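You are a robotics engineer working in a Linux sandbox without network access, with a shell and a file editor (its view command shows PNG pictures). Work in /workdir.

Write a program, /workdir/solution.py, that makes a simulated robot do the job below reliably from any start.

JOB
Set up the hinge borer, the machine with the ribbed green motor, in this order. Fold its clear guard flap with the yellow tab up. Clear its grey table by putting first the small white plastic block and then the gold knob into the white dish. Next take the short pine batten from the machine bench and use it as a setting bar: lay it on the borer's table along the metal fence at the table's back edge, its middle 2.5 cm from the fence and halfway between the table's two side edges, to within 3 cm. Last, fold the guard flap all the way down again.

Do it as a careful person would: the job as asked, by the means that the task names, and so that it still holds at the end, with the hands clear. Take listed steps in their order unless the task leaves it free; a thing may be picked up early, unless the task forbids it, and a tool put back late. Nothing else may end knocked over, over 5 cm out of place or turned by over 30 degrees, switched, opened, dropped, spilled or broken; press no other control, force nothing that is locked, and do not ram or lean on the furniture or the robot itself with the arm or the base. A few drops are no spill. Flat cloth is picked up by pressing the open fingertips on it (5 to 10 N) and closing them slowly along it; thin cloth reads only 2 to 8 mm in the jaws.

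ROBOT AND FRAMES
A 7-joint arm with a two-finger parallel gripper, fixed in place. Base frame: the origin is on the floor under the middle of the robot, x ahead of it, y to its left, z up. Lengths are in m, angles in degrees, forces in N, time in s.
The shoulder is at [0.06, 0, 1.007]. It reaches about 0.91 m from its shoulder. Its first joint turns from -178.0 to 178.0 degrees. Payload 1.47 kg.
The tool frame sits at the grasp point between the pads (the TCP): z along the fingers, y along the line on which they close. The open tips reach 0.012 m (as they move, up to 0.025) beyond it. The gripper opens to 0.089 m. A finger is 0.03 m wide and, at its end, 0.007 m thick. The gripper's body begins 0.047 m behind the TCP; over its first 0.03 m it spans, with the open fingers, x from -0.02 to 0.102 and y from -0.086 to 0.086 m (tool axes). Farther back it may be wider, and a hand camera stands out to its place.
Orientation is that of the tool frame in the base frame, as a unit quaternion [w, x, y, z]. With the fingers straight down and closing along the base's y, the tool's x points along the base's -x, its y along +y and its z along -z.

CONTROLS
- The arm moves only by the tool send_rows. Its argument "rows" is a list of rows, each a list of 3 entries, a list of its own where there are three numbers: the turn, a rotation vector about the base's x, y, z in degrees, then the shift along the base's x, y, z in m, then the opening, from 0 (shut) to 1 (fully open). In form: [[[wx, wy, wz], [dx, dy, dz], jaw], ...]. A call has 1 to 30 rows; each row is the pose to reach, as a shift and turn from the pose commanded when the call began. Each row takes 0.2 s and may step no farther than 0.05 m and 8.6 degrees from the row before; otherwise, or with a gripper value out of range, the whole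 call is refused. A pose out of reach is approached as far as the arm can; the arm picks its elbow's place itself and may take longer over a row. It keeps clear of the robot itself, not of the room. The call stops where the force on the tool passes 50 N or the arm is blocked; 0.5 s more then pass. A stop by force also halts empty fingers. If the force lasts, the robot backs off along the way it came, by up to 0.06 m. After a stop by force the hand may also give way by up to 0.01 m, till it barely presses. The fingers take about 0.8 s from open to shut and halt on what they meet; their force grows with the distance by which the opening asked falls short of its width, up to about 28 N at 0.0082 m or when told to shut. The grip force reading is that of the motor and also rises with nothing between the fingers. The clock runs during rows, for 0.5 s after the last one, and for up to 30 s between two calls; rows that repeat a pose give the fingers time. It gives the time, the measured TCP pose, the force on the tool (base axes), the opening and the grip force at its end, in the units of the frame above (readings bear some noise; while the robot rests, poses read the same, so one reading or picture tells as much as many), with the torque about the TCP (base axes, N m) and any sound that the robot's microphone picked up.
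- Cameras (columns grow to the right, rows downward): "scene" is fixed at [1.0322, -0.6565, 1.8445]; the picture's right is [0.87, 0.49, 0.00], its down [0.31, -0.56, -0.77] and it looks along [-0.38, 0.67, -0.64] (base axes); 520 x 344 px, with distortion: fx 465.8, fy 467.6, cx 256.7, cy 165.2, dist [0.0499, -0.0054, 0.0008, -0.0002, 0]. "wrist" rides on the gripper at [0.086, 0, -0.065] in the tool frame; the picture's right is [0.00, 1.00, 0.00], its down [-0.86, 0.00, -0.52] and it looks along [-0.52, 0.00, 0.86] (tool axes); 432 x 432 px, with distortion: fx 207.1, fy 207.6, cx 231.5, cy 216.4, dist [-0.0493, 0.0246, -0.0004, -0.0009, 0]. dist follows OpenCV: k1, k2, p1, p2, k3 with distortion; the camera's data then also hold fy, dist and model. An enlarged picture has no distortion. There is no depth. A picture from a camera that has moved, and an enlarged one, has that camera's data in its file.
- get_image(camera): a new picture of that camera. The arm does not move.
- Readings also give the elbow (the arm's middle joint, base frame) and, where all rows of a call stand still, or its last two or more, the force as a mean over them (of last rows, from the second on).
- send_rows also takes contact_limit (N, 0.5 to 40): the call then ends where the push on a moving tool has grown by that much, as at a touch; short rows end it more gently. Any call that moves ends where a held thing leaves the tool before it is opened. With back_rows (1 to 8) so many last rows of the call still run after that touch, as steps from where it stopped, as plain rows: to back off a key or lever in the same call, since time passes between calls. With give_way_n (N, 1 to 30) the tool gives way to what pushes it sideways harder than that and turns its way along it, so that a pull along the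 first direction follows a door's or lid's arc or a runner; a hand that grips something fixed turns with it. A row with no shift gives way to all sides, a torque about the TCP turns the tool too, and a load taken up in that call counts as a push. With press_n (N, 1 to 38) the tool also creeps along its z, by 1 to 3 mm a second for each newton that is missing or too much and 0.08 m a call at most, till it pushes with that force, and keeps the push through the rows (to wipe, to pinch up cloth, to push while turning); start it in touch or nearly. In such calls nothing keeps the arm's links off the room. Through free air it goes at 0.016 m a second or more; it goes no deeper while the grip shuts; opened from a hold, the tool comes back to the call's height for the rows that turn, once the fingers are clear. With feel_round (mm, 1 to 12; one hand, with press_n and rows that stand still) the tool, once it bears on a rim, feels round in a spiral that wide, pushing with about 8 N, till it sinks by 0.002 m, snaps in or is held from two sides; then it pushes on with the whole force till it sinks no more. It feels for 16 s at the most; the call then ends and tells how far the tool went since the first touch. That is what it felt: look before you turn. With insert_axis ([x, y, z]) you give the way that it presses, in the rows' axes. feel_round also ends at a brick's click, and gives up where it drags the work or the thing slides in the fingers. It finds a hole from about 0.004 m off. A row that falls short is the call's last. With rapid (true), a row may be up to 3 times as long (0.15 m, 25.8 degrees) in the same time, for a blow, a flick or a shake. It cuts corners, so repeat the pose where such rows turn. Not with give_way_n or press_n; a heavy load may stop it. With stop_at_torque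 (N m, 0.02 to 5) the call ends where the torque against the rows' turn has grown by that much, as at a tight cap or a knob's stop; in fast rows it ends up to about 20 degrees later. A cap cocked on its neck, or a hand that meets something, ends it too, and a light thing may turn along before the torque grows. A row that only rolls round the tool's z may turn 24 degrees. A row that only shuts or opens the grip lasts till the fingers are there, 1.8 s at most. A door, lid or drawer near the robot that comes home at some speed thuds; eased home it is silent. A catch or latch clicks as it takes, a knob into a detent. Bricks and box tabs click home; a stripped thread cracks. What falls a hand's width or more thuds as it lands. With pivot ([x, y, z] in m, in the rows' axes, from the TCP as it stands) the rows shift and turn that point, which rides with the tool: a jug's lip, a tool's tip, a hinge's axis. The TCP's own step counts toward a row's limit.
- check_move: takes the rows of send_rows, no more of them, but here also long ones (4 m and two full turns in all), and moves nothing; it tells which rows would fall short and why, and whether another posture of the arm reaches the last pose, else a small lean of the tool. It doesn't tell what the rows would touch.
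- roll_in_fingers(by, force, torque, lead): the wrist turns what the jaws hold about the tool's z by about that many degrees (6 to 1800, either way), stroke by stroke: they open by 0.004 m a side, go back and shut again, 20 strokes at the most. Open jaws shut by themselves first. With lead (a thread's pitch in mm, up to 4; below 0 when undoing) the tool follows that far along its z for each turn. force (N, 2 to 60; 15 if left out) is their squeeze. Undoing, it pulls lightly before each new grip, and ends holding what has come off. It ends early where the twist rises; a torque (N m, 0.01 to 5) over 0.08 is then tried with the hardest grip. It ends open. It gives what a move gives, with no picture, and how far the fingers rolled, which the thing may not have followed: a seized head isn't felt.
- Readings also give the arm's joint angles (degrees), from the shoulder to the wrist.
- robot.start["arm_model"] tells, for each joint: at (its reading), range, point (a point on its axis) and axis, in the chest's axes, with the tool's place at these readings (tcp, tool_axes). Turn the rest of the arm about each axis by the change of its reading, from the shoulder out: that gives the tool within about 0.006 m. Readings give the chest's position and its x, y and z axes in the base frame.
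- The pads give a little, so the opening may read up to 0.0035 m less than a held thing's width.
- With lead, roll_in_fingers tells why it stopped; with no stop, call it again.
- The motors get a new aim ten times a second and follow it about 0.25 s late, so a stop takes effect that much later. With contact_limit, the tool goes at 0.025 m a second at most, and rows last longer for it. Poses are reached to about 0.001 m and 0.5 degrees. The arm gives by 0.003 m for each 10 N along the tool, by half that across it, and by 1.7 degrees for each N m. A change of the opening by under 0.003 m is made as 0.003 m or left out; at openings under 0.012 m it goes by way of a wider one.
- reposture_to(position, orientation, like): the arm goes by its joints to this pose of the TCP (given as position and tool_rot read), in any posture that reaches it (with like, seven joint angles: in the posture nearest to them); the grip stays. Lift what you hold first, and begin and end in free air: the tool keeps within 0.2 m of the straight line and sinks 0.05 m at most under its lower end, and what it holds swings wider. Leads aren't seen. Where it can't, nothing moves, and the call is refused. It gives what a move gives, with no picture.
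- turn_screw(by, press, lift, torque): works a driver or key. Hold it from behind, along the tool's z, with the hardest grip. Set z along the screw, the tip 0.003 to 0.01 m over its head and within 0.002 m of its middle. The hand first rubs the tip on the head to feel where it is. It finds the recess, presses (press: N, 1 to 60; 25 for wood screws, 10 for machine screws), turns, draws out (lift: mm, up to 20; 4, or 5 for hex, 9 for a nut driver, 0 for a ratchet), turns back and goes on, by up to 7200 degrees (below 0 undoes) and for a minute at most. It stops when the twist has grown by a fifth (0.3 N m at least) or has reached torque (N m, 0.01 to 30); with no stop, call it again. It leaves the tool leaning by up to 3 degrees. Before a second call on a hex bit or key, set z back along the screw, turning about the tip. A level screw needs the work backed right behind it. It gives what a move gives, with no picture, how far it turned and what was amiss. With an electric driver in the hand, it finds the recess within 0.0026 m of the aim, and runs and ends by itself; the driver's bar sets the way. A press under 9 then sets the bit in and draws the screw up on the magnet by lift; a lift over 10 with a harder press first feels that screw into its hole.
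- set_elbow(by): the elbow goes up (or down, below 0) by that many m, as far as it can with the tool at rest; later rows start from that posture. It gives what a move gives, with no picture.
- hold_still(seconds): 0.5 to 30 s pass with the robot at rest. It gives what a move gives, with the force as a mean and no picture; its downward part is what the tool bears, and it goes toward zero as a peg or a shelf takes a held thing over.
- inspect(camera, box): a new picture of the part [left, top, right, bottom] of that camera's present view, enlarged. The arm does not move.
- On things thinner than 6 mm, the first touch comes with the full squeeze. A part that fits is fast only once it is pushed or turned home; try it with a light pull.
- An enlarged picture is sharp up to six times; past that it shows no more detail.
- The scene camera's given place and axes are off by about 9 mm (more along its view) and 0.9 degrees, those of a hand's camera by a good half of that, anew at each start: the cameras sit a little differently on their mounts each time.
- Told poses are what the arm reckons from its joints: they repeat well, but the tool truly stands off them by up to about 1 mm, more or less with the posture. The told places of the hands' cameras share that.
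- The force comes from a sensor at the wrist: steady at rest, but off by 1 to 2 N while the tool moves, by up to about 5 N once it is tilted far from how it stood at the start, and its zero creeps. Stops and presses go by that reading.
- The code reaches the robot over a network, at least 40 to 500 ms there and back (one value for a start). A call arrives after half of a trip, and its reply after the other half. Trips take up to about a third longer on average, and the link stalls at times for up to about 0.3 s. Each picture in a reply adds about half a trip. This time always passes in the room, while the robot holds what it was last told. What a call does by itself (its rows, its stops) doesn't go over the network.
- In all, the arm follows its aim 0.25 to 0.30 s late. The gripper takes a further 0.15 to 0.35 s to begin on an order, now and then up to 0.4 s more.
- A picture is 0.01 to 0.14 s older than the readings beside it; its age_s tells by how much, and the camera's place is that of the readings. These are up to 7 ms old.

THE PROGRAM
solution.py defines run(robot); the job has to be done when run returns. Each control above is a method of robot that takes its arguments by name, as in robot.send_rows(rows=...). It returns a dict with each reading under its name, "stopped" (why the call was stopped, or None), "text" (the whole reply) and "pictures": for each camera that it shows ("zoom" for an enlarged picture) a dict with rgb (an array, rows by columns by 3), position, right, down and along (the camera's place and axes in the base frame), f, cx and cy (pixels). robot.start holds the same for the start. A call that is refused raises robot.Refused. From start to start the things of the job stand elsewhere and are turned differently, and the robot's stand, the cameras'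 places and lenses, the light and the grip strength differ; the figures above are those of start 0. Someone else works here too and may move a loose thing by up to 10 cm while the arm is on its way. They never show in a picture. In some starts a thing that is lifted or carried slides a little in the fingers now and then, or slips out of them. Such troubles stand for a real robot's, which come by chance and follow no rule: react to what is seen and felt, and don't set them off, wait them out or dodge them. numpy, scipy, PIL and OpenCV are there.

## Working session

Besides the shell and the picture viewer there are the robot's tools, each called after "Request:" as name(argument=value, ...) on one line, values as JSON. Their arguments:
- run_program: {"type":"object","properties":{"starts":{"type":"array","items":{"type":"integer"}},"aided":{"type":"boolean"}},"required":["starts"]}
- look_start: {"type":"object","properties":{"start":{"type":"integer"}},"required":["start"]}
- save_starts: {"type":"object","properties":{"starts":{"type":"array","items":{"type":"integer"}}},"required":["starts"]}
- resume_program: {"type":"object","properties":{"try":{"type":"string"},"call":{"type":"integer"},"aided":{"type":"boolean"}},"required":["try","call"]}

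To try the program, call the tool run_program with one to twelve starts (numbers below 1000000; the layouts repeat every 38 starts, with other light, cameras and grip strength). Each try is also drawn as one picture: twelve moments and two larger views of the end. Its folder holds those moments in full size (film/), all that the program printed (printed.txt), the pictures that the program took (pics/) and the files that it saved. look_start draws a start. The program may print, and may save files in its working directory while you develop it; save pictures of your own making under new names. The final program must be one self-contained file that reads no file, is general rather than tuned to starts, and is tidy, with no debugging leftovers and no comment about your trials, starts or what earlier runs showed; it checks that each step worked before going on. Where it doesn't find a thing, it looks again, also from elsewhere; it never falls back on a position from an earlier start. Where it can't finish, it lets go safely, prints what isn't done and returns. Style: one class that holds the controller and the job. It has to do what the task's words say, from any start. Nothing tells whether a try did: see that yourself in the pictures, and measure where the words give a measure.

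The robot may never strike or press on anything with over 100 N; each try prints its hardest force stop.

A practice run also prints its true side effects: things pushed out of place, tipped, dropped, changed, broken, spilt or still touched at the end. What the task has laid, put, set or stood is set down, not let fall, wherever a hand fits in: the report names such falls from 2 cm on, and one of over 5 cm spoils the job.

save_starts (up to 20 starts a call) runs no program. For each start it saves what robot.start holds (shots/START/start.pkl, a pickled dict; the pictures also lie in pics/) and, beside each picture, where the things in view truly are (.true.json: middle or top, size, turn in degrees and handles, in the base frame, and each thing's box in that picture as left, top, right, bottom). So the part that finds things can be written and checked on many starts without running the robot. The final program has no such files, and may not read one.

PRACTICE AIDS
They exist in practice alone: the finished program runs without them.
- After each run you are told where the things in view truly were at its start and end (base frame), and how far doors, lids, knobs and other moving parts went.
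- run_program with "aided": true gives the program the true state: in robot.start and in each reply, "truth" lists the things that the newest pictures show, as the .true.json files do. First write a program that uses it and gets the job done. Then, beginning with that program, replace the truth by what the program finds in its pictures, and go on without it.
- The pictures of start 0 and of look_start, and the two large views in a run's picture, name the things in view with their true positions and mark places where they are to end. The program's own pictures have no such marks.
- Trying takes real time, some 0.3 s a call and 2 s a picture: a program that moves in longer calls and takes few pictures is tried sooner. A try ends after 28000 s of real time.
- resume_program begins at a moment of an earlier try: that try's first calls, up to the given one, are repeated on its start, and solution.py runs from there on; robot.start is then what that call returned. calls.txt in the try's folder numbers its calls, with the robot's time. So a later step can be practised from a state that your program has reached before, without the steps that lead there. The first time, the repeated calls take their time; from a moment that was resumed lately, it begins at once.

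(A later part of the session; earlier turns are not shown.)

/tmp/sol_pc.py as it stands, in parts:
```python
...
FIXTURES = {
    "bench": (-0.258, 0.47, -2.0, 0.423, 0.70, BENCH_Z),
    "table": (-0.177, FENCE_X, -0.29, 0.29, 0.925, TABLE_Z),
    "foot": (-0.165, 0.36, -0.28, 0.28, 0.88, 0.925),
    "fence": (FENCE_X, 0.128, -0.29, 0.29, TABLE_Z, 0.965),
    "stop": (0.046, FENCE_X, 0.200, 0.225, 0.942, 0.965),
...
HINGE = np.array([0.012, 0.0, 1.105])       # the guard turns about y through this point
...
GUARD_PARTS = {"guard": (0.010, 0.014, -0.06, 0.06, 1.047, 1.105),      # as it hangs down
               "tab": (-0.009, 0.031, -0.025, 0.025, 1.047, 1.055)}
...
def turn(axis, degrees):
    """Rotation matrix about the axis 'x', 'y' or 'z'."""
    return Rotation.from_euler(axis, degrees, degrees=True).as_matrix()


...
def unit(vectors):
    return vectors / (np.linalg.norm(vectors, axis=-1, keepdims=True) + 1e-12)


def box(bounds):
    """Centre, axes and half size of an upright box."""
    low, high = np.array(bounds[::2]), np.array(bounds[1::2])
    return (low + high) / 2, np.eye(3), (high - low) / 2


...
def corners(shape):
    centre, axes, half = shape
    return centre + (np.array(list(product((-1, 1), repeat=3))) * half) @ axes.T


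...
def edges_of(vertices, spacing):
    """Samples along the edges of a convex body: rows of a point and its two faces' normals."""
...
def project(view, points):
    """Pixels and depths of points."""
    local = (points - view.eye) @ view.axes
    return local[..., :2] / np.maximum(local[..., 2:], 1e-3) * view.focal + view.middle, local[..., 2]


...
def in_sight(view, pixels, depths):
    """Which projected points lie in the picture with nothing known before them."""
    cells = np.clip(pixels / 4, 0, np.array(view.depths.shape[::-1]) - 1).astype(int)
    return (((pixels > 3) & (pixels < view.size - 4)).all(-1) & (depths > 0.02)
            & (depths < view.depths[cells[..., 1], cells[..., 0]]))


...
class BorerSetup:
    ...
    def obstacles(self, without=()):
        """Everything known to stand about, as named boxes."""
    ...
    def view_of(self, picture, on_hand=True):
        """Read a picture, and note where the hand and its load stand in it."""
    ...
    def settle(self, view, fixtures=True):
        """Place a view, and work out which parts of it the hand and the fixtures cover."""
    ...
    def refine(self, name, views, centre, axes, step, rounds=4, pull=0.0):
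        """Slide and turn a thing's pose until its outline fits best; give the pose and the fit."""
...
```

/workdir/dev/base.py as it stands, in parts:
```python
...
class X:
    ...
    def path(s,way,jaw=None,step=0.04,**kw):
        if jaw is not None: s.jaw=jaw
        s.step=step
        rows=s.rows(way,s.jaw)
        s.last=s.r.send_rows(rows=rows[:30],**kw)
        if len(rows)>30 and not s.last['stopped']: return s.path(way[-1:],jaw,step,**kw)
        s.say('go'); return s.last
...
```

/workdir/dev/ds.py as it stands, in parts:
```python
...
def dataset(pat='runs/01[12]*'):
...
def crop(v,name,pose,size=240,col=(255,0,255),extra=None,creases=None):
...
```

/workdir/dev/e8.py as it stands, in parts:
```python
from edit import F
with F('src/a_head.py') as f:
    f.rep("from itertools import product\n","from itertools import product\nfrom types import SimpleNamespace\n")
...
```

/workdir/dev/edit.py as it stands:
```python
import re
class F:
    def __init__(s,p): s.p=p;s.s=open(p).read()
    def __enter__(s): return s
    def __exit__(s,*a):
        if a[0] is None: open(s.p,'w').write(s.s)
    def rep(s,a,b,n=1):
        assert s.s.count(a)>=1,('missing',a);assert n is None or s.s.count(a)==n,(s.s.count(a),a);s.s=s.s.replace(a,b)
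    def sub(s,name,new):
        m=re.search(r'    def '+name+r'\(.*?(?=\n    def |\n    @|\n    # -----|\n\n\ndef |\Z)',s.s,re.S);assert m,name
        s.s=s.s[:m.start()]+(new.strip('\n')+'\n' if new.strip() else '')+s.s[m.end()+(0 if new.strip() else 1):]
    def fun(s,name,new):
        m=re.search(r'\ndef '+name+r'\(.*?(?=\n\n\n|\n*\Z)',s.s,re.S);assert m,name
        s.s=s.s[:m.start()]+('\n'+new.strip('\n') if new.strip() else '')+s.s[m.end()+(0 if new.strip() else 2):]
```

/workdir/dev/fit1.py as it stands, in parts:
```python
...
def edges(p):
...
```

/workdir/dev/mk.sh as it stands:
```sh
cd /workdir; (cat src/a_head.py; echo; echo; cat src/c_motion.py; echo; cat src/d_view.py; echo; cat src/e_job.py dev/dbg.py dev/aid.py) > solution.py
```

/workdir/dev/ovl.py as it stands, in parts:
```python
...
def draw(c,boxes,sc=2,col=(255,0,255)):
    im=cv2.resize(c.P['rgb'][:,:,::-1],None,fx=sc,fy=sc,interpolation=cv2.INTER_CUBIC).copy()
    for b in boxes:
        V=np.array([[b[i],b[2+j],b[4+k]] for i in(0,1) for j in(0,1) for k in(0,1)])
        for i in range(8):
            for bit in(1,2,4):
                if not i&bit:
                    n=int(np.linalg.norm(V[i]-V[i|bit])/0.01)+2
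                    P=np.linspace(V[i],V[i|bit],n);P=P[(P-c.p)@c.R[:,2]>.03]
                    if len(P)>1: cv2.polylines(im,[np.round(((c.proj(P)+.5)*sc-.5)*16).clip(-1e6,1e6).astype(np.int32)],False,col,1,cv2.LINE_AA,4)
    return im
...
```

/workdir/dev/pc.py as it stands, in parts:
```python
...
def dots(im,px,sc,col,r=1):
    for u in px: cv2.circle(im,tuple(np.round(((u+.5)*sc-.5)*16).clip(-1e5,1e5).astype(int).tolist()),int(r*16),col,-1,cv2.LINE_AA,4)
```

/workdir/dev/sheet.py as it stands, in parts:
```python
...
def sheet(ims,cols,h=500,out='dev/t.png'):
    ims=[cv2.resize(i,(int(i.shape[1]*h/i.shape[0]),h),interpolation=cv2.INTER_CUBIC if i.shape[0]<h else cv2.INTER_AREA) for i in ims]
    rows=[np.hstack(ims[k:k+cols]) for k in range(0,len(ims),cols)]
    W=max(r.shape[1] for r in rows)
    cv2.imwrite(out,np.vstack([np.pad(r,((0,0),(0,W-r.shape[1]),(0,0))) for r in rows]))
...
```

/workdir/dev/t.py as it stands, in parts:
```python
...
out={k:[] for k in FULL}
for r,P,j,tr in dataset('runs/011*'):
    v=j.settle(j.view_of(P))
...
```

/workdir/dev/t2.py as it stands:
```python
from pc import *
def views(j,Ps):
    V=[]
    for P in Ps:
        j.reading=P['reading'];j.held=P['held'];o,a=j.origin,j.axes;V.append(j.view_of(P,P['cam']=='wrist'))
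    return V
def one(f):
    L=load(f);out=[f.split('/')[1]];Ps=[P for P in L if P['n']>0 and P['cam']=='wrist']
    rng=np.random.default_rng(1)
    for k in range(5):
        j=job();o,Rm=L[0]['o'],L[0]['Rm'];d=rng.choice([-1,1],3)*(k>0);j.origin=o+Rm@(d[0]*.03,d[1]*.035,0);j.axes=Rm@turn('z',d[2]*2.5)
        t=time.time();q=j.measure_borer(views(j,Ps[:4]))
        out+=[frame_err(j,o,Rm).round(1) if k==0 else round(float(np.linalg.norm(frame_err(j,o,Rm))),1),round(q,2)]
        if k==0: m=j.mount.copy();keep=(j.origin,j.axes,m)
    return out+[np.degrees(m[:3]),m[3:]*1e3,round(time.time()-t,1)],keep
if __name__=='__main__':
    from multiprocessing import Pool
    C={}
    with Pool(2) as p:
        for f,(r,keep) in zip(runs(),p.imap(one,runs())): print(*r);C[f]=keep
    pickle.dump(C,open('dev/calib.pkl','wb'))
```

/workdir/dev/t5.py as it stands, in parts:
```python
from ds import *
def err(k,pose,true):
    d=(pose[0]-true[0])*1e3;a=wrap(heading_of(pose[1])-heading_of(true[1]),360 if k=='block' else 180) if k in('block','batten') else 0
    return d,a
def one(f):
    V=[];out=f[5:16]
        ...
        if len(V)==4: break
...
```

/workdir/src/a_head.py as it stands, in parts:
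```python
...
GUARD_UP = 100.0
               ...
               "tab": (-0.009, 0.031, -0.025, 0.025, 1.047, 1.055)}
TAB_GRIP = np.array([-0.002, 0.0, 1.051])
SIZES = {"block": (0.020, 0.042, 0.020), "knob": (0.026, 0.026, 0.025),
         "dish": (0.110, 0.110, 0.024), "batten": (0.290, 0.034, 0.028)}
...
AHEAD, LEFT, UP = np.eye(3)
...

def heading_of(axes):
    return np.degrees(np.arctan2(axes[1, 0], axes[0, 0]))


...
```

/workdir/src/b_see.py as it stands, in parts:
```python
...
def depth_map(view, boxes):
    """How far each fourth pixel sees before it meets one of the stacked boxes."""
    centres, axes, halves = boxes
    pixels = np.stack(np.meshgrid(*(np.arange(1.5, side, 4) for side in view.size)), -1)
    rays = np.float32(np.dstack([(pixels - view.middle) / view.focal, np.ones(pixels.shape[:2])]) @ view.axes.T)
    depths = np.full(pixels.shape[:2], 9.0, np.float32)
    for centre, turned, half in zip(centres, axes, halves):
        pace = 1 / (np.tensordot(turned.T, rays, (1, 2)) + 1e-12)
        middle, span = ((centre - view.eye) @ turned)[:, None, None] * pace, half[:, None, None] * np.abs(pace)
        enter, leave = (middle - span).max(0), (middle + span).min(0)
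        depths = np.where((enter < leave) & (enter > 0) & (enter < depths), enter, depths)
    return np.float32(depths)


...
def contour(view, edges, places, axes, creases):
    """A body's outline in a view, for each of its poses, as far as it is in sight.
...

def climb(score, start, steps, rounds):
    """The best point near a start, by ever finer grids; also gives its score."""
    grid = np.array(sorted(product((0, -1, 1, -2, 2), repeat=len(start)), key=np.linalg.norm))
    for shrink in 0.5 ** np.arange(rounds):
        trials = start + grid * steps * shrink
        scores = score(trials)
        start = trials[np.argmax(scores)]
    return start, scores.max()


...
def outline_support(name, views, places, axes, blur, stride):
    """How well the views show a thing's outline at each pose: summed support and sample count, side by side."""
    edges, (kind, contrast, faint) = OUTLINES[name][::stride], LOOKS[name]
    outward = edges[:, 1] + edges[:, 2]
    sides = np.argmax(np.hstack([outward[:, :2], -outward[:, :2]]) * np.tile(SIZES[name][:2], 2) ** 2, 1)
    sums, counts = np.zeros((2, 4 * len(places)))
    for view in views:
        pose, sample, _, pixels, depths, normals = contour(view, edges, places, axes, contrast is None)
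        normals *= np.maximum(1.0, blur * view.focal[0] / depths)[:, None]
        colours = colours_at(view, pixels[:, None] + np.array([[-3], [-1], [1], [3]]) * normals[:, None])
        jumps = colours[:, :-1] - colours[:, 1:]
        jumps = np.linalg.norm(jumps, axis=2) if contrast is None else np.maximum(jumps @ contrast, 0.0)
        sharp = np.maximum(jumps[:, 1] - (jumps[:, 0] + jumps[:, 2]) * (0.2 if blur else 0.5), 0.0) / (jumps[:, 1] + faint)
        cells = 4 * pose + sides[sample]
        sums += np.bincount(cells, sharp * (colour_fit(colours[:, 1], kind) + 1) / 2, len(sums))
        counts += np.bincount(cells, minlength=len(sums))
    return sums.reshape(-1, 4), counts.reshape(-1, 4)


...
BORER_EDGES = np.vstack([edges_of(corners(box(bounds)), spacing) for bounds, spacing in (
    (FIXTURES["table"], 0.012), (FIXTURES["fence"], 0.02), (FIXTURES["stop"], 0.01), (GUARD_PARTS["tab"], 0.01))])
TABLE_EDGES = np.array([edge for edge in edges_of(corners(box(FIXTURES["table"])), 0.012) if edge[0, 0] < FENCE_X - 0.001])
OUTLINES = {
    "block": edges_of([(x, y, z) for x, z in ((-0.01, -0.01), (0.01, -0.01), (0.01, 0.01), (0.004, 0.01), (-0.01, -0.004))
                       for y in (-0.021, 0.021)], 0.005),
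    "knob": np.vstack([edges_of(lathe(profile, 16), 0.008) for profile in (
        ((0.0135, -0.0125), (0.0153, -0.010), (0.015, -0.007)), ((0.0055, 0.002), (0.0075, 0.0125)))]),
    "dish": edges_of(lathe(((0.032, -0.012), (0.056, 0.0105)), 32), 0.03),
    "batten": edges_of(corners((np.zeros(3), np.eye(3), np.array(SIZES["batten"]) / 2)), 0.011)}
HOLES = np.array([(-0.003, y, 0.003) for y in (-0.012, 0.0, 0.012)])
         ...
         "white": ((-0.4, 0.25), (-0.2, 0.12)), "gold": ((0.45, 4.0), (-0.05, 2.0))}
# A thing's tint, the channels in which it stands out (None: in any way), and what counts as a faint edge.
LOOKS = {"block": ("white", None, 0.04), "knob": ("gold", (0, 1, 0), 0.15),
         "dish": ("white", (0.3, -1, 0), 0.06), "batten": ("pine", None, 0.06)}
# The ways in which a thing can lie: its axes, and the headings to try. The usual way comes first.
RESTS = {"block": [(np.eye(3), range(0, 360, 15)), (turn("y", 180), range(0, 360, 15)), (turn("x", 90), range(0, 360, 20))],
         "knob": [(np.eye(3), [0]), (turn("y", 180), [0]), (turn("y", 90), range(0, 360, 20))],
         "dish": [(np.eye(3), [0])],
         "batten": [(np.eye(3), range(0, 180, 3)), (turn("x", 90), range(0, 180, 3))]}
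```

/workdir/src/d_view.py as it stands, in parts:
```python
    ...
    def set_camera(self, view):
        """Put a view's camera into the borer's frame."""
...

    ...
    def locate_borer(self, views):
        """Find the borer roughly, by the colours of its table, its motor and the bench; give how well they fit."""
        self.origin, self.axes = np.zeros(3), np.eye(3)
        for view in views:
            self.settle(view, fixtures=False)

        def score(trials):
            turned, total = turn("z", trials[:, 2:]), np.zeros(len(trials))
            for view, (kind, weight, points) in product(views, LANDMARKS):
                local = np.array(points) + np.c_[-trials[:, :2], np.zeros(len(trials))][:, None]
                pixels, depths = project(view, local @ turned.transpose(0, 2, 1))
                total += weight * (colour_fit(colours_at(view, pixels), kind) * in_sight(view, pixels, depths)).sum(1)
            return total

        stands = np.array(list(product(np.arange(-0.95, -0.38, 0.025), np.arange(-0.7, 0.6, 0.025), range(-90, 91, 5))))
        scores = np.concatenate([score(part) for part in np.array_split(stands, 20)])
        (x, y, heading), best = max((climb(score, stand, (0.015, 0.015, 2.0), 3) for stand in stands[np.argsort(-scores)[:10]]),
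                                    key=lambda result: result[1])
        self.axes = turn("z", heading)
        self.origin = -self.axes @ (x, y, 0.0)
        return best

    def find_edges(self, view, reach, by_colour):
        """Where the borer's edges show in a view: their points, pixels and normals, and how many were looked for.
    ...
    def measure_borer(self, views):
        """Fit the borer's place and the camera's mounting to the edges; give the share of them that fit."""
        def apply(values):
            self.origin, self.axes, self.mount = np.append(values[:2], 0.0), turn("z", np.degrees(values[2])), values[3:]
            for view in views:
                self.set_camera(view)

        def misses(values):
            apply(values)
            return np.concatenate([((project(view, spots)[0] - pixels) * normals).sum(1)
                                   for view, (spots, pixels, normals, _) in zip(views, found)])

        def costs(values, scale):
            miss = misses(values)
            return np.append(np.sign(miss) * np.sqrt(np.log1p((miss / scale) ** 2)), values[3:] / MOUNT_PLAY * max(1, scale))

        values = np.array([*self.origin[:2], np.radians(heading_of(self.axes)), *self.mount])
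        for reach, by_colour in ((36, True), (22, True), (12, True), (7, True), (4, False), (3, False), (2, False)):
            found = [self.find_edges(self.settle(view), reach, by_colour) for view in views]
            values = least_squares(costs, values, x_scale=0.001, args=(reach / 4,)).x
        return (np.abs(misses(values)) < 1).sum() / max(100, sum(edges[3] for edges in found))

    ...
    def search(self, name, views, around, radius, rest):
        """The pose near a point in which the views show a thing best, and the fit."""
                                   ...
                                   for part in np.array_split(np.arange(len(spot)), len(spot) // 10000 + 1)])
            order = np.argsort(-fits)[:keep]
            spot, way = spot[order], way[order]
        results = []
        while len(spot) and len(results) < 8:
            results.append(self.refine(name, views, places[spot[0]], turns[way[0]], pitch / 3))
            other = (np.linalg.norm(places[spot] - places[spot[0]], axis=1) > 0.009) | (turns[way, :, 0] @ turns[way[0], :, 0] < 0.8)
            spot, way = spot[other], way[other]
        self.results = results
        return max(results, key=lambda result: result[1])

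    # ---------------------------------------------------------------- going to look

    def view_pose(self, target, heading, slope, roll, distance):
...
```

View /workdir/dev/t.png

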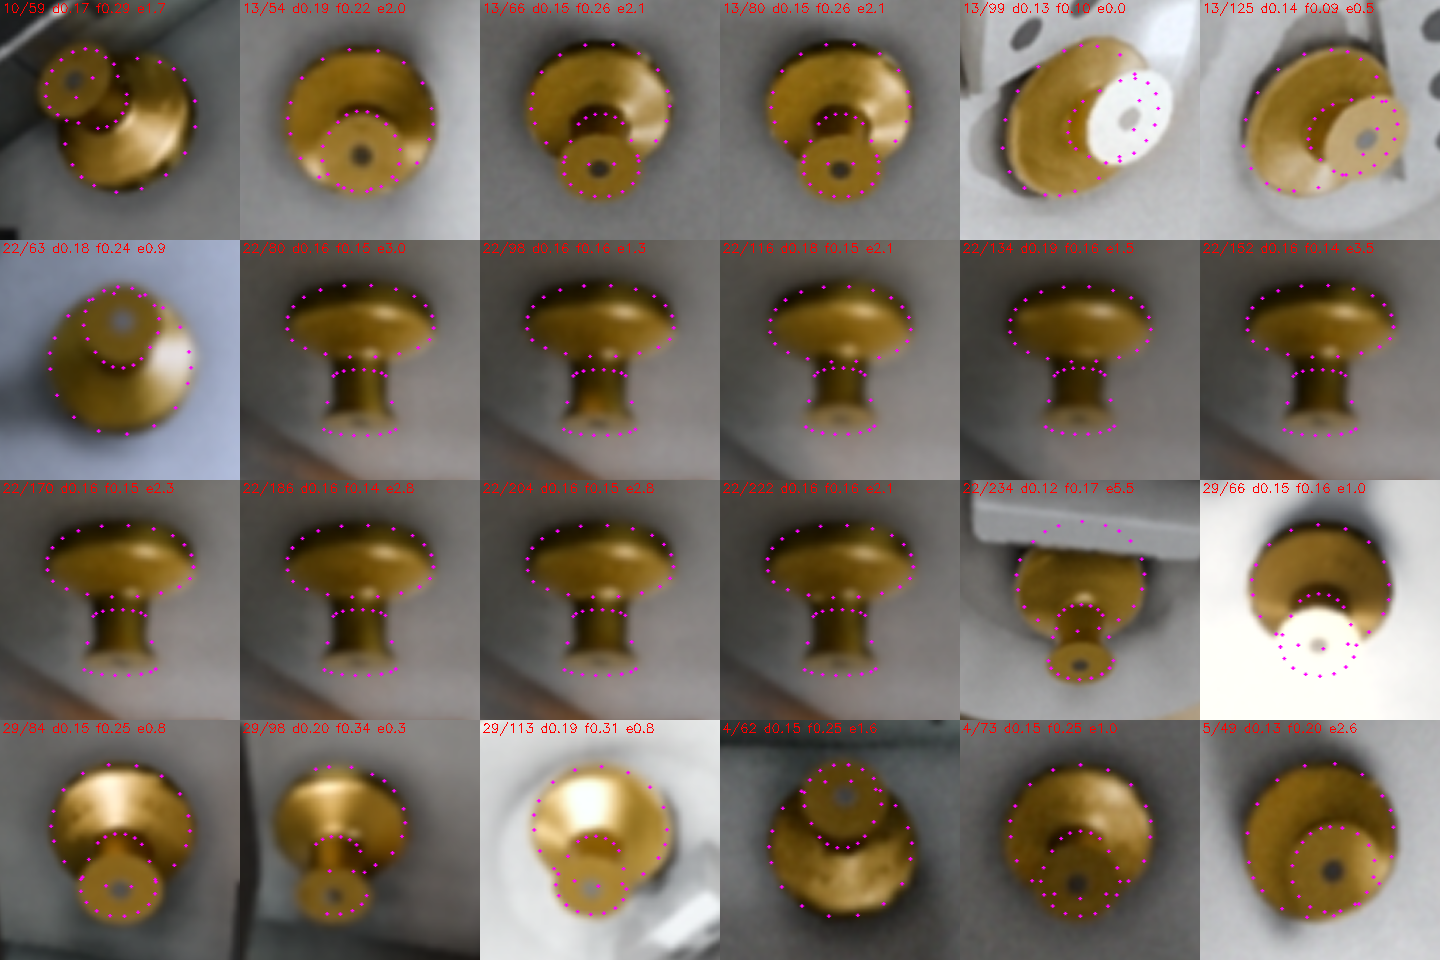

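```bash
cd /workdir && export OMP_NUM_THREADS=1 OPENBLAS_NUM_THREADS=1 && cat > /tmp/e.py <<'EOF'
import sys;sys.path.insert(0,'dev')
from edit import F
with F('src/b_see.py') as f:
    f.rep("edges, (kind, contrast, faint) = OUTLINES[name][::stride], LOOKS[name]","edges, (kind, contrast, faint, softness) = OUTLINES[name][::stride], LOOKS[name]")
    f.rep("normals *= np.maximum(1.0, blur * view.focal[0] / depths)[:, None]","normals *= np.maximum(1.0, max(blur, softness) * view.focal[0] / depths)[:, None]")
    f.rep('''stands out (None: in any way), and what counts as a faint edge.
LOOKS = {"block": ("white", None, 0.04), "knob": ("gold", (0, 1, 0), 0.15),
         "dish": ("white", (0.3, -1, 0), 0.06), "batten": ("pine", None, 0.06)}''','''stands out (None: in any way), what counts as a faint edge,
# and half the width of its edges.
LOOKS = {"block": ("white", None, 0.04, 0.001), "knob": ("gold", (0, 1, 0), 0.15, 0.002),
         "dish": ("white", (0.3, -1, 0), 0.06, 0.002), "batten": ("pine", None, 0.06, 0.0012)}''')
EOF
python3 /tmp/e.py;python3 dev/t7.py | grep -v little
```

```text
block table 0.22 full 15 fit [0.39 0.43 0.84] absent [0.1  0.16 0.23] err [0.9 2.9 3.1] ang [2.9 3.4]
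block table 0.22 part 1 fit [0.49 0.49 0.49] absent [0.07 0.1  0.11] err [0.2 0.2 0.2] ang [8.2 8.2]
block table 0.42 full 91 fit [0.3  0.46 0.88] absent [0.08 0.12 0.22] err [1.2 2.3 3.7] ang [2.  2.7]
block table 0.42 part 3 fit [0.3  0.36 0.59] absent [0.07 0.1  0.14] err [0.7 2.8 3.3] ang [1.2 1.4]
block bench 0.22 full 18 fit [0.23 0.28 0.67] absent [0.07 0.07 0.07] err [1.4 4.  4.9] ang [2.  2.7]
block bench 0.22 part 6 fit [0.3  0.35 0.61] absent [0. 0. 0.] err [1.1 1.6 1.6] ang [2.4 2.7]
block bench 0.42 full 7 fit [0.37 0.45 0.61] absent [0. 0. 0.] err [2.2 2.4 2.5] ang [1.4 1.4]
block bench 0.42 part 1 fit [0.35 0.35 0.35] absent [0. 0. 0.] err [2. 2. 2.] ang [20.5 20.5]
knob table 0.22 full 41 fit [0.15 0.36 0.41] absent [0.02 0.05 0.23] err [2.1 4.3 6.2] ang [0. 0.]
knob table 0.22 part 2 fit [0.57 0.58 0.58] absent [0.02 0.03 0.03] err [0.8 0.9 0.9] ang [0. 0.]
knob table 0.42 full 76 fit [0.22 0.25 0.4 ] absent [0.02 0.02 0.17] err [1.3 3.4 5.1] ang [0. 0.]
knob table 0.42 part 7 fit [0.22 0.27 0.4 ] absent [0.02 0.09 0.16] err [2.5 5.  8.1] ang [0. 0.]
knob bench 0.22 full 11 fit [0.13 0.21 0.39] absent [0.02 0.02 0.02] err [1.2 2.  3.9] ang [0. 0.]
knob bench 0.42 full 7 fit [0.1  0.11 0.38] absent [0.02 0.02 0.03] err [2.  5.1 7.8] ang [0. 0.]
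knob bench 0.42 part 1 fit [0.28 0.28 0.28] absent [0. 0. 0.] err [1.3 1.3 1.3] ang [0. 0.]
dish bench 0.22 full 9 fit [0.57 0.62 0.73] absent [0.06 0.09 0.16] err [1.1 2.1 2.4] ang [0. 0.]
dish bench 0.22 part 20 fit [0.45 0.46 0.66] absent [0.07 0.11 0.18] err [1.5 2.5 2.8] ang [0. 0.]
dish bench 0.42 full 37 fit [0.51 0.58 0.64] absent [0.04 0.07 0.12] err [1.4 2.6 3.6] ang [0. 0.]
dish bench 0.42 part 10 fit [0.41 0.43 0.54] absent [0.05 0.08 0.1 ] err [1.5 2.6 3.6] ang [0. 0.]
batten table 0.22 part 4 fit [0.25 0.25 0.25] absent [0.06 0.08 0.09] err [1.9 2.2 2.3] ang [0.6 0.7]
batten table 0.42 full 6 fit [0.38 0.38 0.44] absent [0.03 0.06 0.11] err [1.  2.  2.2] ang [0.5 0.6]
batten table 0.42 part 2 fit [0.34 0.35 0.4 ] absent [0.06 0.11 0.14] err [0.8 1.  1. ] ang [0.4 0.4]
batten bench 0.22 full 3 fit [0.38 0.38 0.4 ] absent [0.13 0.17 0.21] err [0.7 1.  1.1] ang [0.3 0.3]
batten bench 0.22 part 11 fit [0.22 0.23 0.34] absent [0.13 0.21 0.26] err [1.5 2.1 4.6] ang [0.2 0.5]
batten bench 0.42 full 38 fit [0.29 0.35 0.42] absent [0.1  0.2  0.29] err [1.2 2.3 7.4] ang [0.4 0.5]
batten bench 0.42 part 18 fit [0.27 0.27 0.34] absent [0.1  0.16 0.23] err [1.1 3.2 4.8] ang [0.4 0.7]
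```

```bash
cd /workdir && export OMP_NUM_THREADS=1 OPENBLAS_NUM_THREADS=1 && cat > dev/t6.py <<'EOF'
from ds import *
ims=[]
for r,P,j,tr in dataset():
    if 'knob' not in tr: continue
    v=j.settle(j.view_of(P));px,d=project(v,tr['knob'][0][None])
    if in_sight(v,px,d)[0] and np.linalg.norm(tr['knob'][0]-v.eye)<.42 and not (r=='start22' and P['n']>100):
        p,fit=j.refine('knob',[v],*tr['knob'],.002,pull=5);e=(p[0]-tr['knob'][0])*1e3
        ray=unit((p[0]-v.eye)*(1,1,0))
        if fit<.24 or np.linalg.norm(e)>3.3: ims.append(crop(v,'knob',p,240,extra=f"{r[5:]}/{P['n']} d{d[0]:.2f} f{fit:.2f} e{e@ray:.1f} {np.cross(ray,e)[2]:.1f}"))
print(len(ims));sheet(ims[:24],6,240)
EOF
python3 dev/t6.py
```

```text
20
```

View /workdir/dev/t.png

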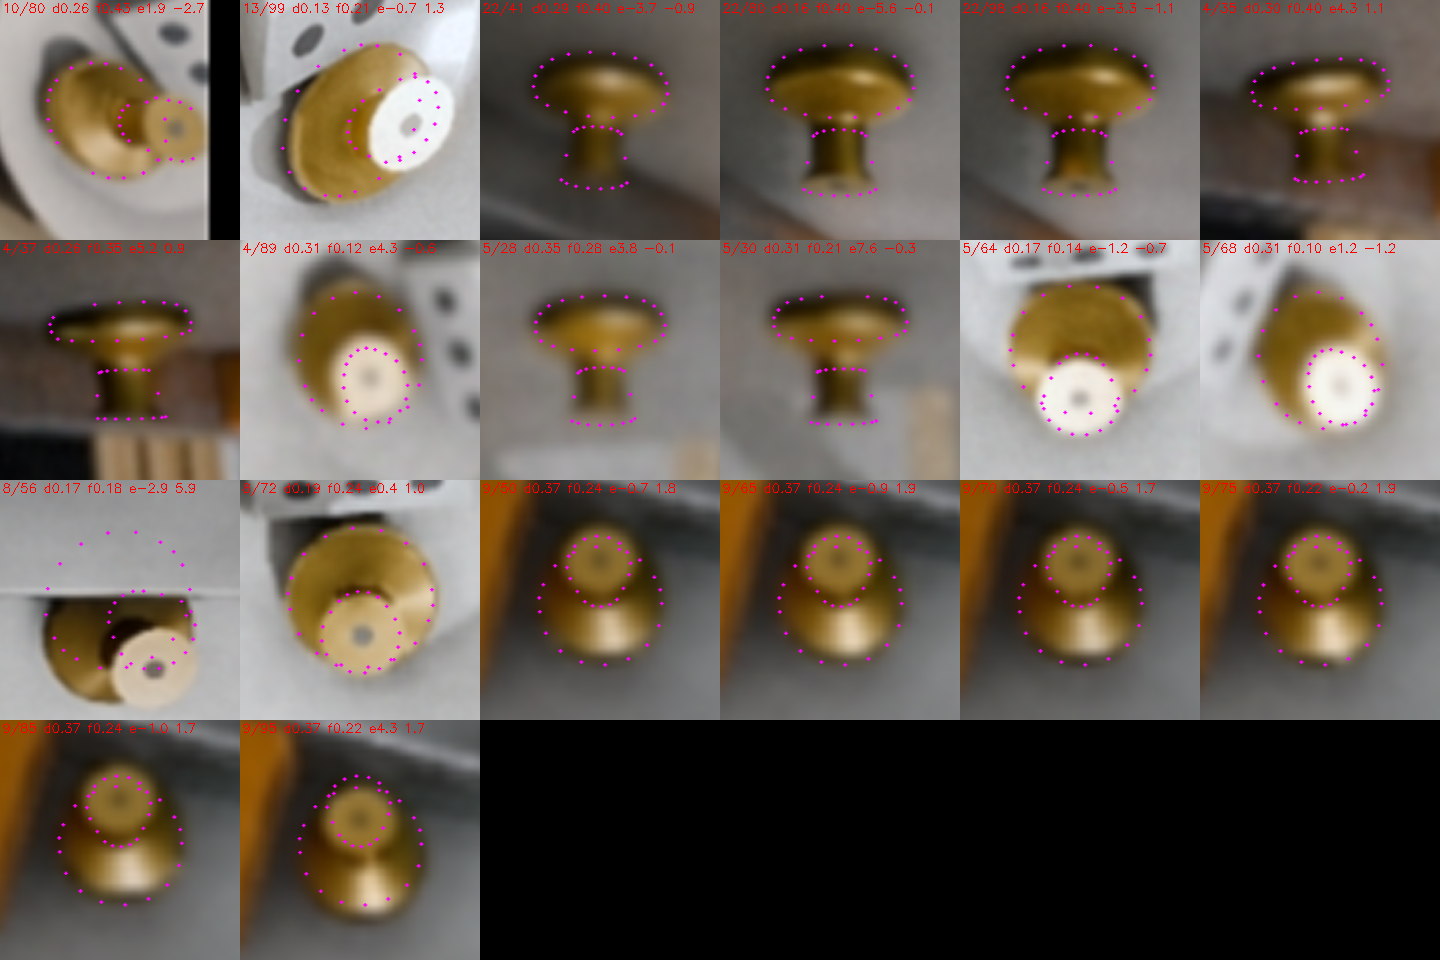

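```bash
cd /workdir && export OMP_NUM_THREADS=1 OPENBLAS_NUM_THREADS=1 && cat > dev/t6.py <<'EOF'
from ds import *
ims=[]
for r,P,j,tr in dataset('runs/011*'):
    if abs(P['width']-.072)>1e-6 and not (j.guard>50 and r in('start4','start8','start10') and P['n']<62): continue
    v=j.settle(j.view_of(P));im=cv2.resize(rgb(v),None,fx=1,fy=1)
    sw=turn('y',j.guard);k=0
    for n,b in GUARD_PARTS.items():
        E=edges_of(corners(box(b)),.006);px,d=project(v,HINGE+(E[:,0]-HINGE)@sw.T);k+=in_sight(v,px,d).sum();dots(im,px[d>0.02],1,(255,0,255),.8)
    cv2.putText(im,f"{r[5:]}/{P['n']} g{j.guard:.1f}",(2,20),0,.7,(0,0,255),2)
    if k>20: ims.append(im)
print(len(ims));sheet(ims[:15],5,360)
EOF
python3 dev/t6.py
```

```text
21
```

View /workdir/dev/t.png

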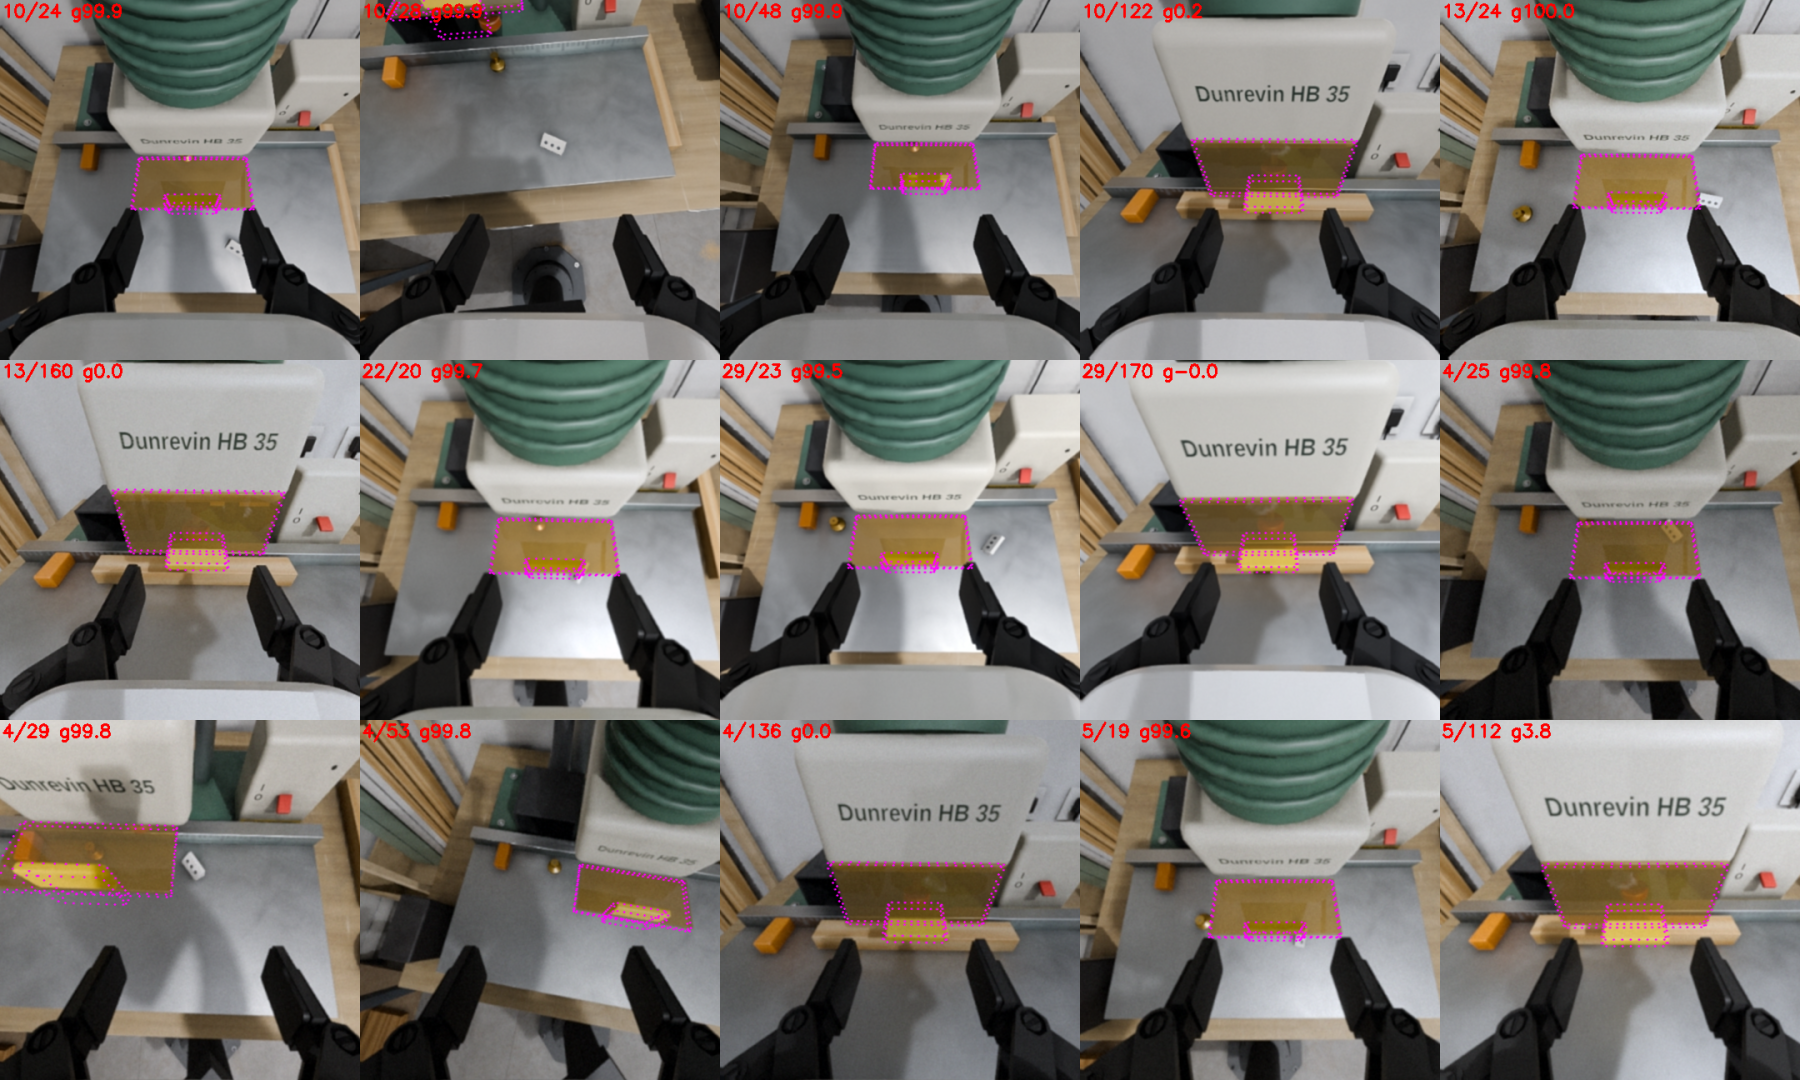

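```bash
cd /workdir && export OMP_NUM_THREADS=1 OPENBLAS_NUM_THREADS=1 && cat > dev/t6.py <<'EOF'
from ds import *
ims=[]
for r,P,j,tr in dataset('runs/011_start8'):
    if P['n'] not in (48,54,56,58): continue
    v=j.settle(j.view_of(P));im=rgb(v)
    for n in ('head','cutter','chuck'):
        E=edges_of(corners(box(FIXTURES[n])),.004);px,d=project(v,E[:,0]);dots(im,px[d>0.02],1,(255,0,255),.7)
    print(P['n'],v.eye*1e3,tr['knob'][0]*1e3)
    ims.append(im)
sheet(ims,3,560)
EOF
python3 dev/t6.py
```

```text
56 [ 141.39  200.1  1110.08] [ 86.57 137.79 952.  ]
58 [ 142.8   140.77 1090.39] [ 86.57 137.79 952.  ]
```

View /workdir/dev/t.png

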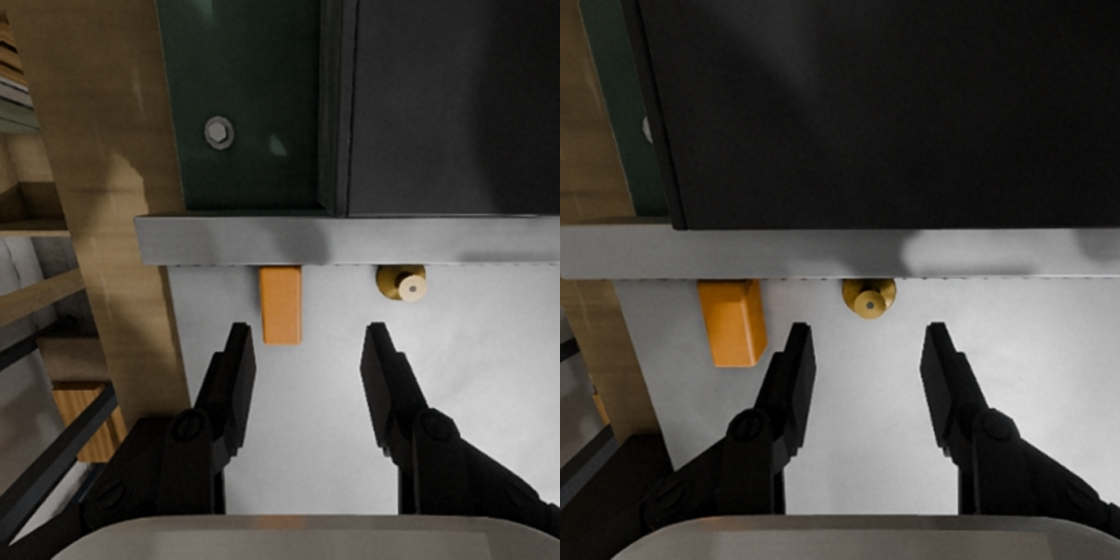

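```bash
cd /workdir && export OMP_NUM_THREADS=1 OPENBLAS_NUM_THREADS=1 && cat > /tmp/e.py <<'EOF'
import sys;sys.path.insert(0,'dev')
from edit import F
with F('src/b_see.py') as f:
    f.rep('''meets one of the stacked boxes."""
    centres, axes, halves = boxes
''','''meets one of the boxes."""
''')
    f.rep("in zip(centres, axes, halves):\n        pace = 1 / (np.tensordot","in boxes:\n        pace = 1 / (np.tensordot")
    f.rep('''    sides = np.argmax(np.hstack([outward[:, :2], -outward[:, :2]]) * np.tile(SIZES[name][:2], 2) ** 2, 1)''',
          '''    sides = np.argmax(np.hstack([outward[:, :2], -outward[:, :2]]) * np.tile(np.ptp(edges[:, 0, :2], axis=0), 2) ** 2, 1)''')
    f.rep('''(GUARD_PARTS["tab"], 0.01))])''','''(TAB_FRONT, 0.01))])''')
    f.rep('''    "batten": edges_of(corners((np.zeros(3), np.eye(3), np.array(SIZES["batten"]) / 2)), 0.011)}''',
'''    "batten": edges_of(corners((np.zeros(3), np.eye(3), np.array(SIZES["batten"]) / 2)), 0.011),
    "guard": np.vstack([edges_of(corners(box(bounds)) - HINGE, 0.004) for bounds in (GUARD_PARTS["guard"], TAB_FRONT)])}''')
    f.rep('''"batten": ("pine", None, 0.06, 0.0012)}''','''"batten": ("pine", None, 0.06, 0.0012),
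         "guard": ("gold", (0, 1, 0), 0.3, 0.0012)}
# The least fit that confirms a thing where it is expected, and the least that finds it elsewhere.
FITS = {"block": (0.2, 0.42), "knob": (0.09, 0.24), "dish": (0.25, 0.35), "batten": (0.17, 0.26)}''')
    f.rep('''def climb(score''','''def shown_share(name, view, centre, axes):
    """How much of a thing's outline is in sight."""
    whole = SimpleNamespace(**{**vars(view), "middle": view.middle + 5000, "size": view.size + 10000, "depths": np.full((1, 1), 9.0)})
    seen, possible = (len(contour(each, OUTLINES[name], centre[None], axes[None], False)[0]) for each in (view, whole))
    return seen / max(possible, 1)


def climb(score''')
with F('src/a_head.py') as f:
    f.rep('''TAB_GRIP =''','''TAB_FRONT = (-0.009, 0.011, -0.025, 0.025, 1.047, 1.055)
TAB_GRIP =''')
    f.rep('''def heading_of(axes):''','''def levelled(axes):
    """The axes of a box after it has dropped onto its nearest face."""
    upright = axes[:, np.argmax(np.abs(axes[2]))]
    return Rotation.align_vectors([UP], [upright * np.sign(upright[2])])[0].as_matrix() @ axes


def heading_of(axes):''')
with F('src/d_view.py') as f:
    f.sub('settle','''
    def settle(self, view, slack=0.003, without=()):
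        """Place a view, and work out which parts of it the hand and the fixtures cover."""
        self.set_camera(view)
        centres, turns, halves = view.hand
        hand = depth_map(view, zip((centres - self.origin) @ self.axes, self.axes.T @ turns, halves)) < 5
        solids = self.obstacles((*SIZES, "bench", "columns", "drill quill", "feed lever", "wall", "side wall", *without))
        table = depth_map(view, [solids.pop("table")] if "table" in solids else []) + 0.02
        view.depths = np.minimum(cv2.erode(depth_map(view, solids.values()), np.ones((3, 3))), table) + slack
        view.depths[cv2.dilate(np.uint8(hand), np.ones((5, 5))) > 0] = 0.0
        return view
''')
    f.rep("self.settle(view, fixtures=False)","self.settle(view, without=(*FIXTURES, *GUARD_PARTS))")
    f.rep("self.find_edges(self.settle(view), reach","self.find_edges(self.settle(view, 0.04), reach")
    f.rep("        self.results = results\n","")
    f.rep('''    # ---------------------------------------------------------------- going to look
''','''    def recognise(self, name, views, radius):
        """The pose in which the views show a thing, within a radius of where it was last seen; None if they do not."""
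        (least, sure), options = FITS[name], [(0.0, None)]
        if name in self.things:
            pose, fit = self.refine(name, views, *self.things[name], 0.002, pull=5)
            if fit > 1.5 * sure:
                return pose
            options += [(1.25 * fit, pose)] * int(fit > least)
        for k, rest in enumerate(RESTS[name]):
            pose, fit = self.search(name, views, self.last_seen[name], radius, rest)
            options += [(fit * (0.8 if k else 1.0), pose)] * int(fit > sure)
        return max(options, key=lambda option: option[0])[1]

    def guard_angle(self, view):
        """The angle at which a view shows the guard, or None."""
        self.settle(view, 0.02, GUARD_PARTS)

        def score(trials):
            sums, counts = outline_support("guard", [view], HINGE + trials[:, 1:] @ view.axes[:, :2].T,
                                           turn("y", trials[:, :1]), 0.0, 1)
            return sums.sum(1) / (counts.sum(1) + 20) - 5 * np.linalg.norm(trials[:, 1:], axis=1)

        trials = np.array(list(product(np.arange(0.0, GUARD_UP + 1, 2), (-0.0015, 0, 0.0015), (-0.0015, 0, 0.0015))))
        best, fit = climb(score, trials[np.argmax(score(trials))], (1.0, 0.0005, 0.0005), 3)
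        self.dbg = best, fit
        return np.clip(best[0], 0.0, GUARD_UP) if fit > 0.1 else None

    # ---------------------------------------------------------------- going to look
''')
EOF
python3 /tmp/e.py; cat > dev/t6.py <<'EOF'
from ds import *
for r,P,j,tr in dataset('runs/01[12]*'):
    v=j.settle(j.view_of(P),without=GUARD_PARTS);s=shown_share('guard',v,HINGE,turn('y',j.guard))
    if s<.8 or np.linalg.norm(v.eye-HINGE)>.3 or (r=='start9' and P['n']>70) or (r=='start22' and 100<P['n']<200): continue
    if abs(P['width']-.072)>1e-6 and r[5:] not in('4','10','38','45'): continue
    a=j.guard_angle(v);print(r,P['n'],'*' if abs(P['width']-.072)<1e-6 else ' ',round(j.guard,1),j.dbg[0]*(1,1e3,1e3),round(j.dbg[1],2),((v.eye-HINGE)*1e3).round())
EOF
python3 dev/t6.py; python3 dev/t2.py | cut -c1-90
```

```text
start10 5   -0.0 [-2.5   0.5   0.12] 0.15 [-188.  -40.  171.]
start10 9   -0.0 [12.25 -0.38  0.  ] 0.11 [-164.  139.  171.]
start10 14   -0.0 [-2.75 -0.88  0.62] 0.16 [-162. -185.  171.]
start10 24 * 99.9 [63.   -0.12 -0.12] 0.19 [-72.  -2. 182.]
start10 48   99.9 [52.25  0.    0.  ] 0.17 [-91.  10. 197.]
start10 113   99.9 [103.5   -1.88  -1.  ] 0.22 [-98.  -2. 199.]
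start10 122 * 0.2 [-1.25 -1.    1.  ] 0.32 [-112.   -2.   64.]
start13 24 * 100.0 [98.75 -0.5   0.62] 0.26 [-71.   3. 176.]
start13 160 * 0.0 [40.5   0.62  2.  ] 0.2 [-116.    3.   49.]
start22 20 * 99.7 [97.5  0.   0. ] 0.22 [-66.   2. 173.]
start29 23 * 99.5 [98.25  0.12 -0.5 ] 0.23 [-72.  -5. 179.]
start29 170 * -0.0 [-1.25  0.12 -0.5 ] 0.24 [-103.   -7.   67.]
start4 11   -0.0 [-3.    0.38  0.25] 0.16 [-174.    8.  160.]
start4 15   -0.0 [96.25 -1.38 -0.12] 0.09 [-157.  124.  162.]
start4 17   -0.0 [97.25  1.5   1.5 ] 0.11 [-151. -193.  163.]
start4 25 * 99.8 [98.5   1.13 -0.5 ] 0.22 [-62.  -0. 174.]
start4 29   99.8 [103.5   -0.12  -0.12] 0.31 [-85. -75. 118.]
start4 53   99.8 [52.5   0.12 -1.63] 0.14 [-89.  76. 189.]
start4 124   99.8 [55.75  1.   -1.75] 0.23 [-124.  -17.   81.]
start4 136 * 0.0 [40.   -0.25  0.  ] 0.22 [-107.    1.   55.]
start5 19 * 99.6 [98.25  0.12 -1.  ] 0.24 [-61.   2. 171.]
start5 112 * 3.8 [100.75   1.25   0.5 ] 0.22 [-97.   1.  61.]
start5 121 * 0.0 [-1.25  0.38 -2.  ] 0.22 [-95.   1.  59.]
start8 22 * 100.0 [94.    0.38 -2.38] 0.28 [-67.   5. 177.]
start8 121 * 0.1 [54.25 -1.38  2.  ] 0.26 [-114.    2.   56.]
start9 21 * 99.5 [98.25  0.25  0.75] 0.25 [-75.  -8. 175.]
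start38 6   -0.0 [-3.    0.62 -0.38] 0.16 [-184.  -43.  163.]
start38 13   -0.0 [-3.    2.38 -0.12] 0.16 [-160.  141.  162.]
start38 15   -0.0 [-3.   -1.   -0.12] 0.17 [-159. -188.  162.]
start45 6   -0.0 [34.  0. -2.] 0.15 [-261.  -32.  104.]
start45 8   -0.0 [ 3.5   1.25 -0.62] 0.11 [-154.  141.  155.]
start45 12   -0.0 [84.25  0.88 -1.  ] 0.14 [-155. -184.  156.]
start45 18   -0.0 [103.5   -0.5   -1.25] 0.15 [-66.  97. 113.]
011_start10 [-0.9 -0.6 -0.2] 0.88 1.1 0.88 1.1 0.87 1.1 0.88 1.1 0.88 [ 0.2  -0.53  0.18] 
011_start13 [-1.7 -0.3 -0.1] 0.85 1.7 0.85 1.8 0.85 1.8 0.85 1.8 0.85 [-0.01 -0.26 -0.42] 
011_start22 [ 0.3  0.7 -0. ] 0.79 0.8 0.79 0.8 0.79 0.8 0.79 0.8 0.79 [ 0.23  0.21 -0.5 ] 
011_start29 [-2.6  0.9 -0.1] 0.89 2.8 0.89 2.8 0.89 2.7 0.89 2.7 0.89 [ 0.62 -0.68  0.26] 
011_start4 [-2.3  0.4  0.1] 0.85 2.3 0.86 2.3 0.86 2.3 0.86 2.3 0.86 [-0.12 -0.24 -0.22] [
011_start5 [-0.1  1.3 -0.2] 0.79 1.3 0.78 1.3 0.78 1.3 0.79 1.3 0.79 [-0.55  0.19  0.23] [
011_start8 [-0.8 -0.3 -0.2] 0.86 0.4 0.82 0.4 0.83 0.9 0.86 0.9 0.86 [-0.11 -0.28  0.28] [
011_start9 [-0.5  1.   0. ] 0.87 1.1 0.87 1.1 0.87 1.1 0.87 1.1 0.87 [-0.46  0.64 -0.17] [
012_start38 [-0.6 -0.1 -0.1] 0.89 0.6 0.89 0.6 0.89 0.6 0.89 0.6 0.89 [ 0.31 -0.19 -0.34] 
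012_start39 [-0.5  0.8 -0.1] 0.82 0.9 0.82 0.9 0.83 0.9 0.83 0.9 0.83 [ 0.27 -0.24 -0.25] 
012_start40 [-0.3  0.1 -0.1] 0.84 0.4 0.84 0.4 0.84 0.4 0.84 0.4 0.84 [-0.77 -0.32 -0.11] 
012_start41 [-0.4  0.5 -0.1] 0.86 0.7 0.86 0.7 0.86 0.7 0.86 0.7 0.86 [-0.12  0.06 -0.32] 
012_start44 [-0.8  0.6 -0.4] 0.82 1.1 0.82 1.1 0.82 1.1 0.83 1.1 0.83 [-0.84  0.57  0.38] 
012_start45 [ 1.1  0.3 -0.2] 0.79 1.1 0.79 1.2 0.8 1.2 0.79 1.2 0.79 [-0.36  0.43  0.5 ] [
012_start49 [-2.  -0.5 -0.2] 0.87 2.1 0.87 2.1 0.87 2.1 0.87 2.1 0.87 [ 0.45  0.23 -0.58] 
012_start50 [-1.2  0.5 -0.1] 0.85 1.3 0.85 1.3 0.85 1.3 0.85 1.3 0.85 [-0.37 -0.23  0.03] 
012_start53 [-1.   0.8 -0. ] 0.87 1.3 0.87 1.3 0.87 1.3 0.87 1.3 0.87 [ 0.03 -0.35 -0.17] 
012_start54 [-1.4  0.4  0. ] 0.86 1.4 0.86 1.4 0.86 1.4 0.86 1.4 0.86 [-0.31  0.41  0.2 ] 
012_start55 [-0.4  0.5 -0.2] 0.88 0.6 0.89 0.6 0.88 0.6 0.89 0.6 0.89 [-0.44 -0.47  0.25] 
012_start56 [-0.9  0.4 -0.1] 0.86 1.0 0.85 1.0 0.86 1.0 0.86 1.0 0.86 [ 0.09 -0.04 -0.22] 
```

```bash
cd /workdir && export OMP_NUM_THREADS=1 OPENBLAS_NUM_THREADS=1 && cat > dev/t6.py <<'EOF'
from ds import *
sel={('start10',9),('start4',15),('start4',17),('start45',12),('start45',18),('start4',53),('start4',136),('start10',24),('start4',124),('start8',121)}
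ims=[];i2=[]
for r,P,j,tr in dataset('runs/01[12]*'):
    if (r,P['n']) not in sel: continue
    v=j.settle(j.view_of(P),0.02,without=GUARD_PARTS)
    _,_,sp,px,_,n=contour(v,OUTLINES['guard'],HINGE[None],turn('y',j.guard)[None],False)
    size=300;c=(px.max(0)+px.min(0))/2;h=(px.max(0)-px.min(0)).max()*.7+4;sc=size/2/h
    M=np.array([[sc,0,-(c[0]-h)*sc],[0,sc,-(c[1]-h)*sc]]);im=cv2.warpAffine(rgb(v),M,(size,size),flags=cv2.INTER_CUBIC)
    w=cv2.warpAffine(cv2.cvtColor(np.uint8(np.clip(v.image[...,1]*130+30,0,255)),cv2.COLOR_GRAY2BGR),M,(size,size),flags=cv2.INTER_CUBIC)
    dots(w,((px-(c-h))*sc),1,(255,0,255),1);cv2.putText(im,f"{r[5:]}/{P['n']}",(2,14),0,.5,(0,0,255),1)
    ims.append(np.vstack([im,w]))
sheet(ims,5,600)
EOF
python3 dev/t6.py
```

```text
(no output)
```

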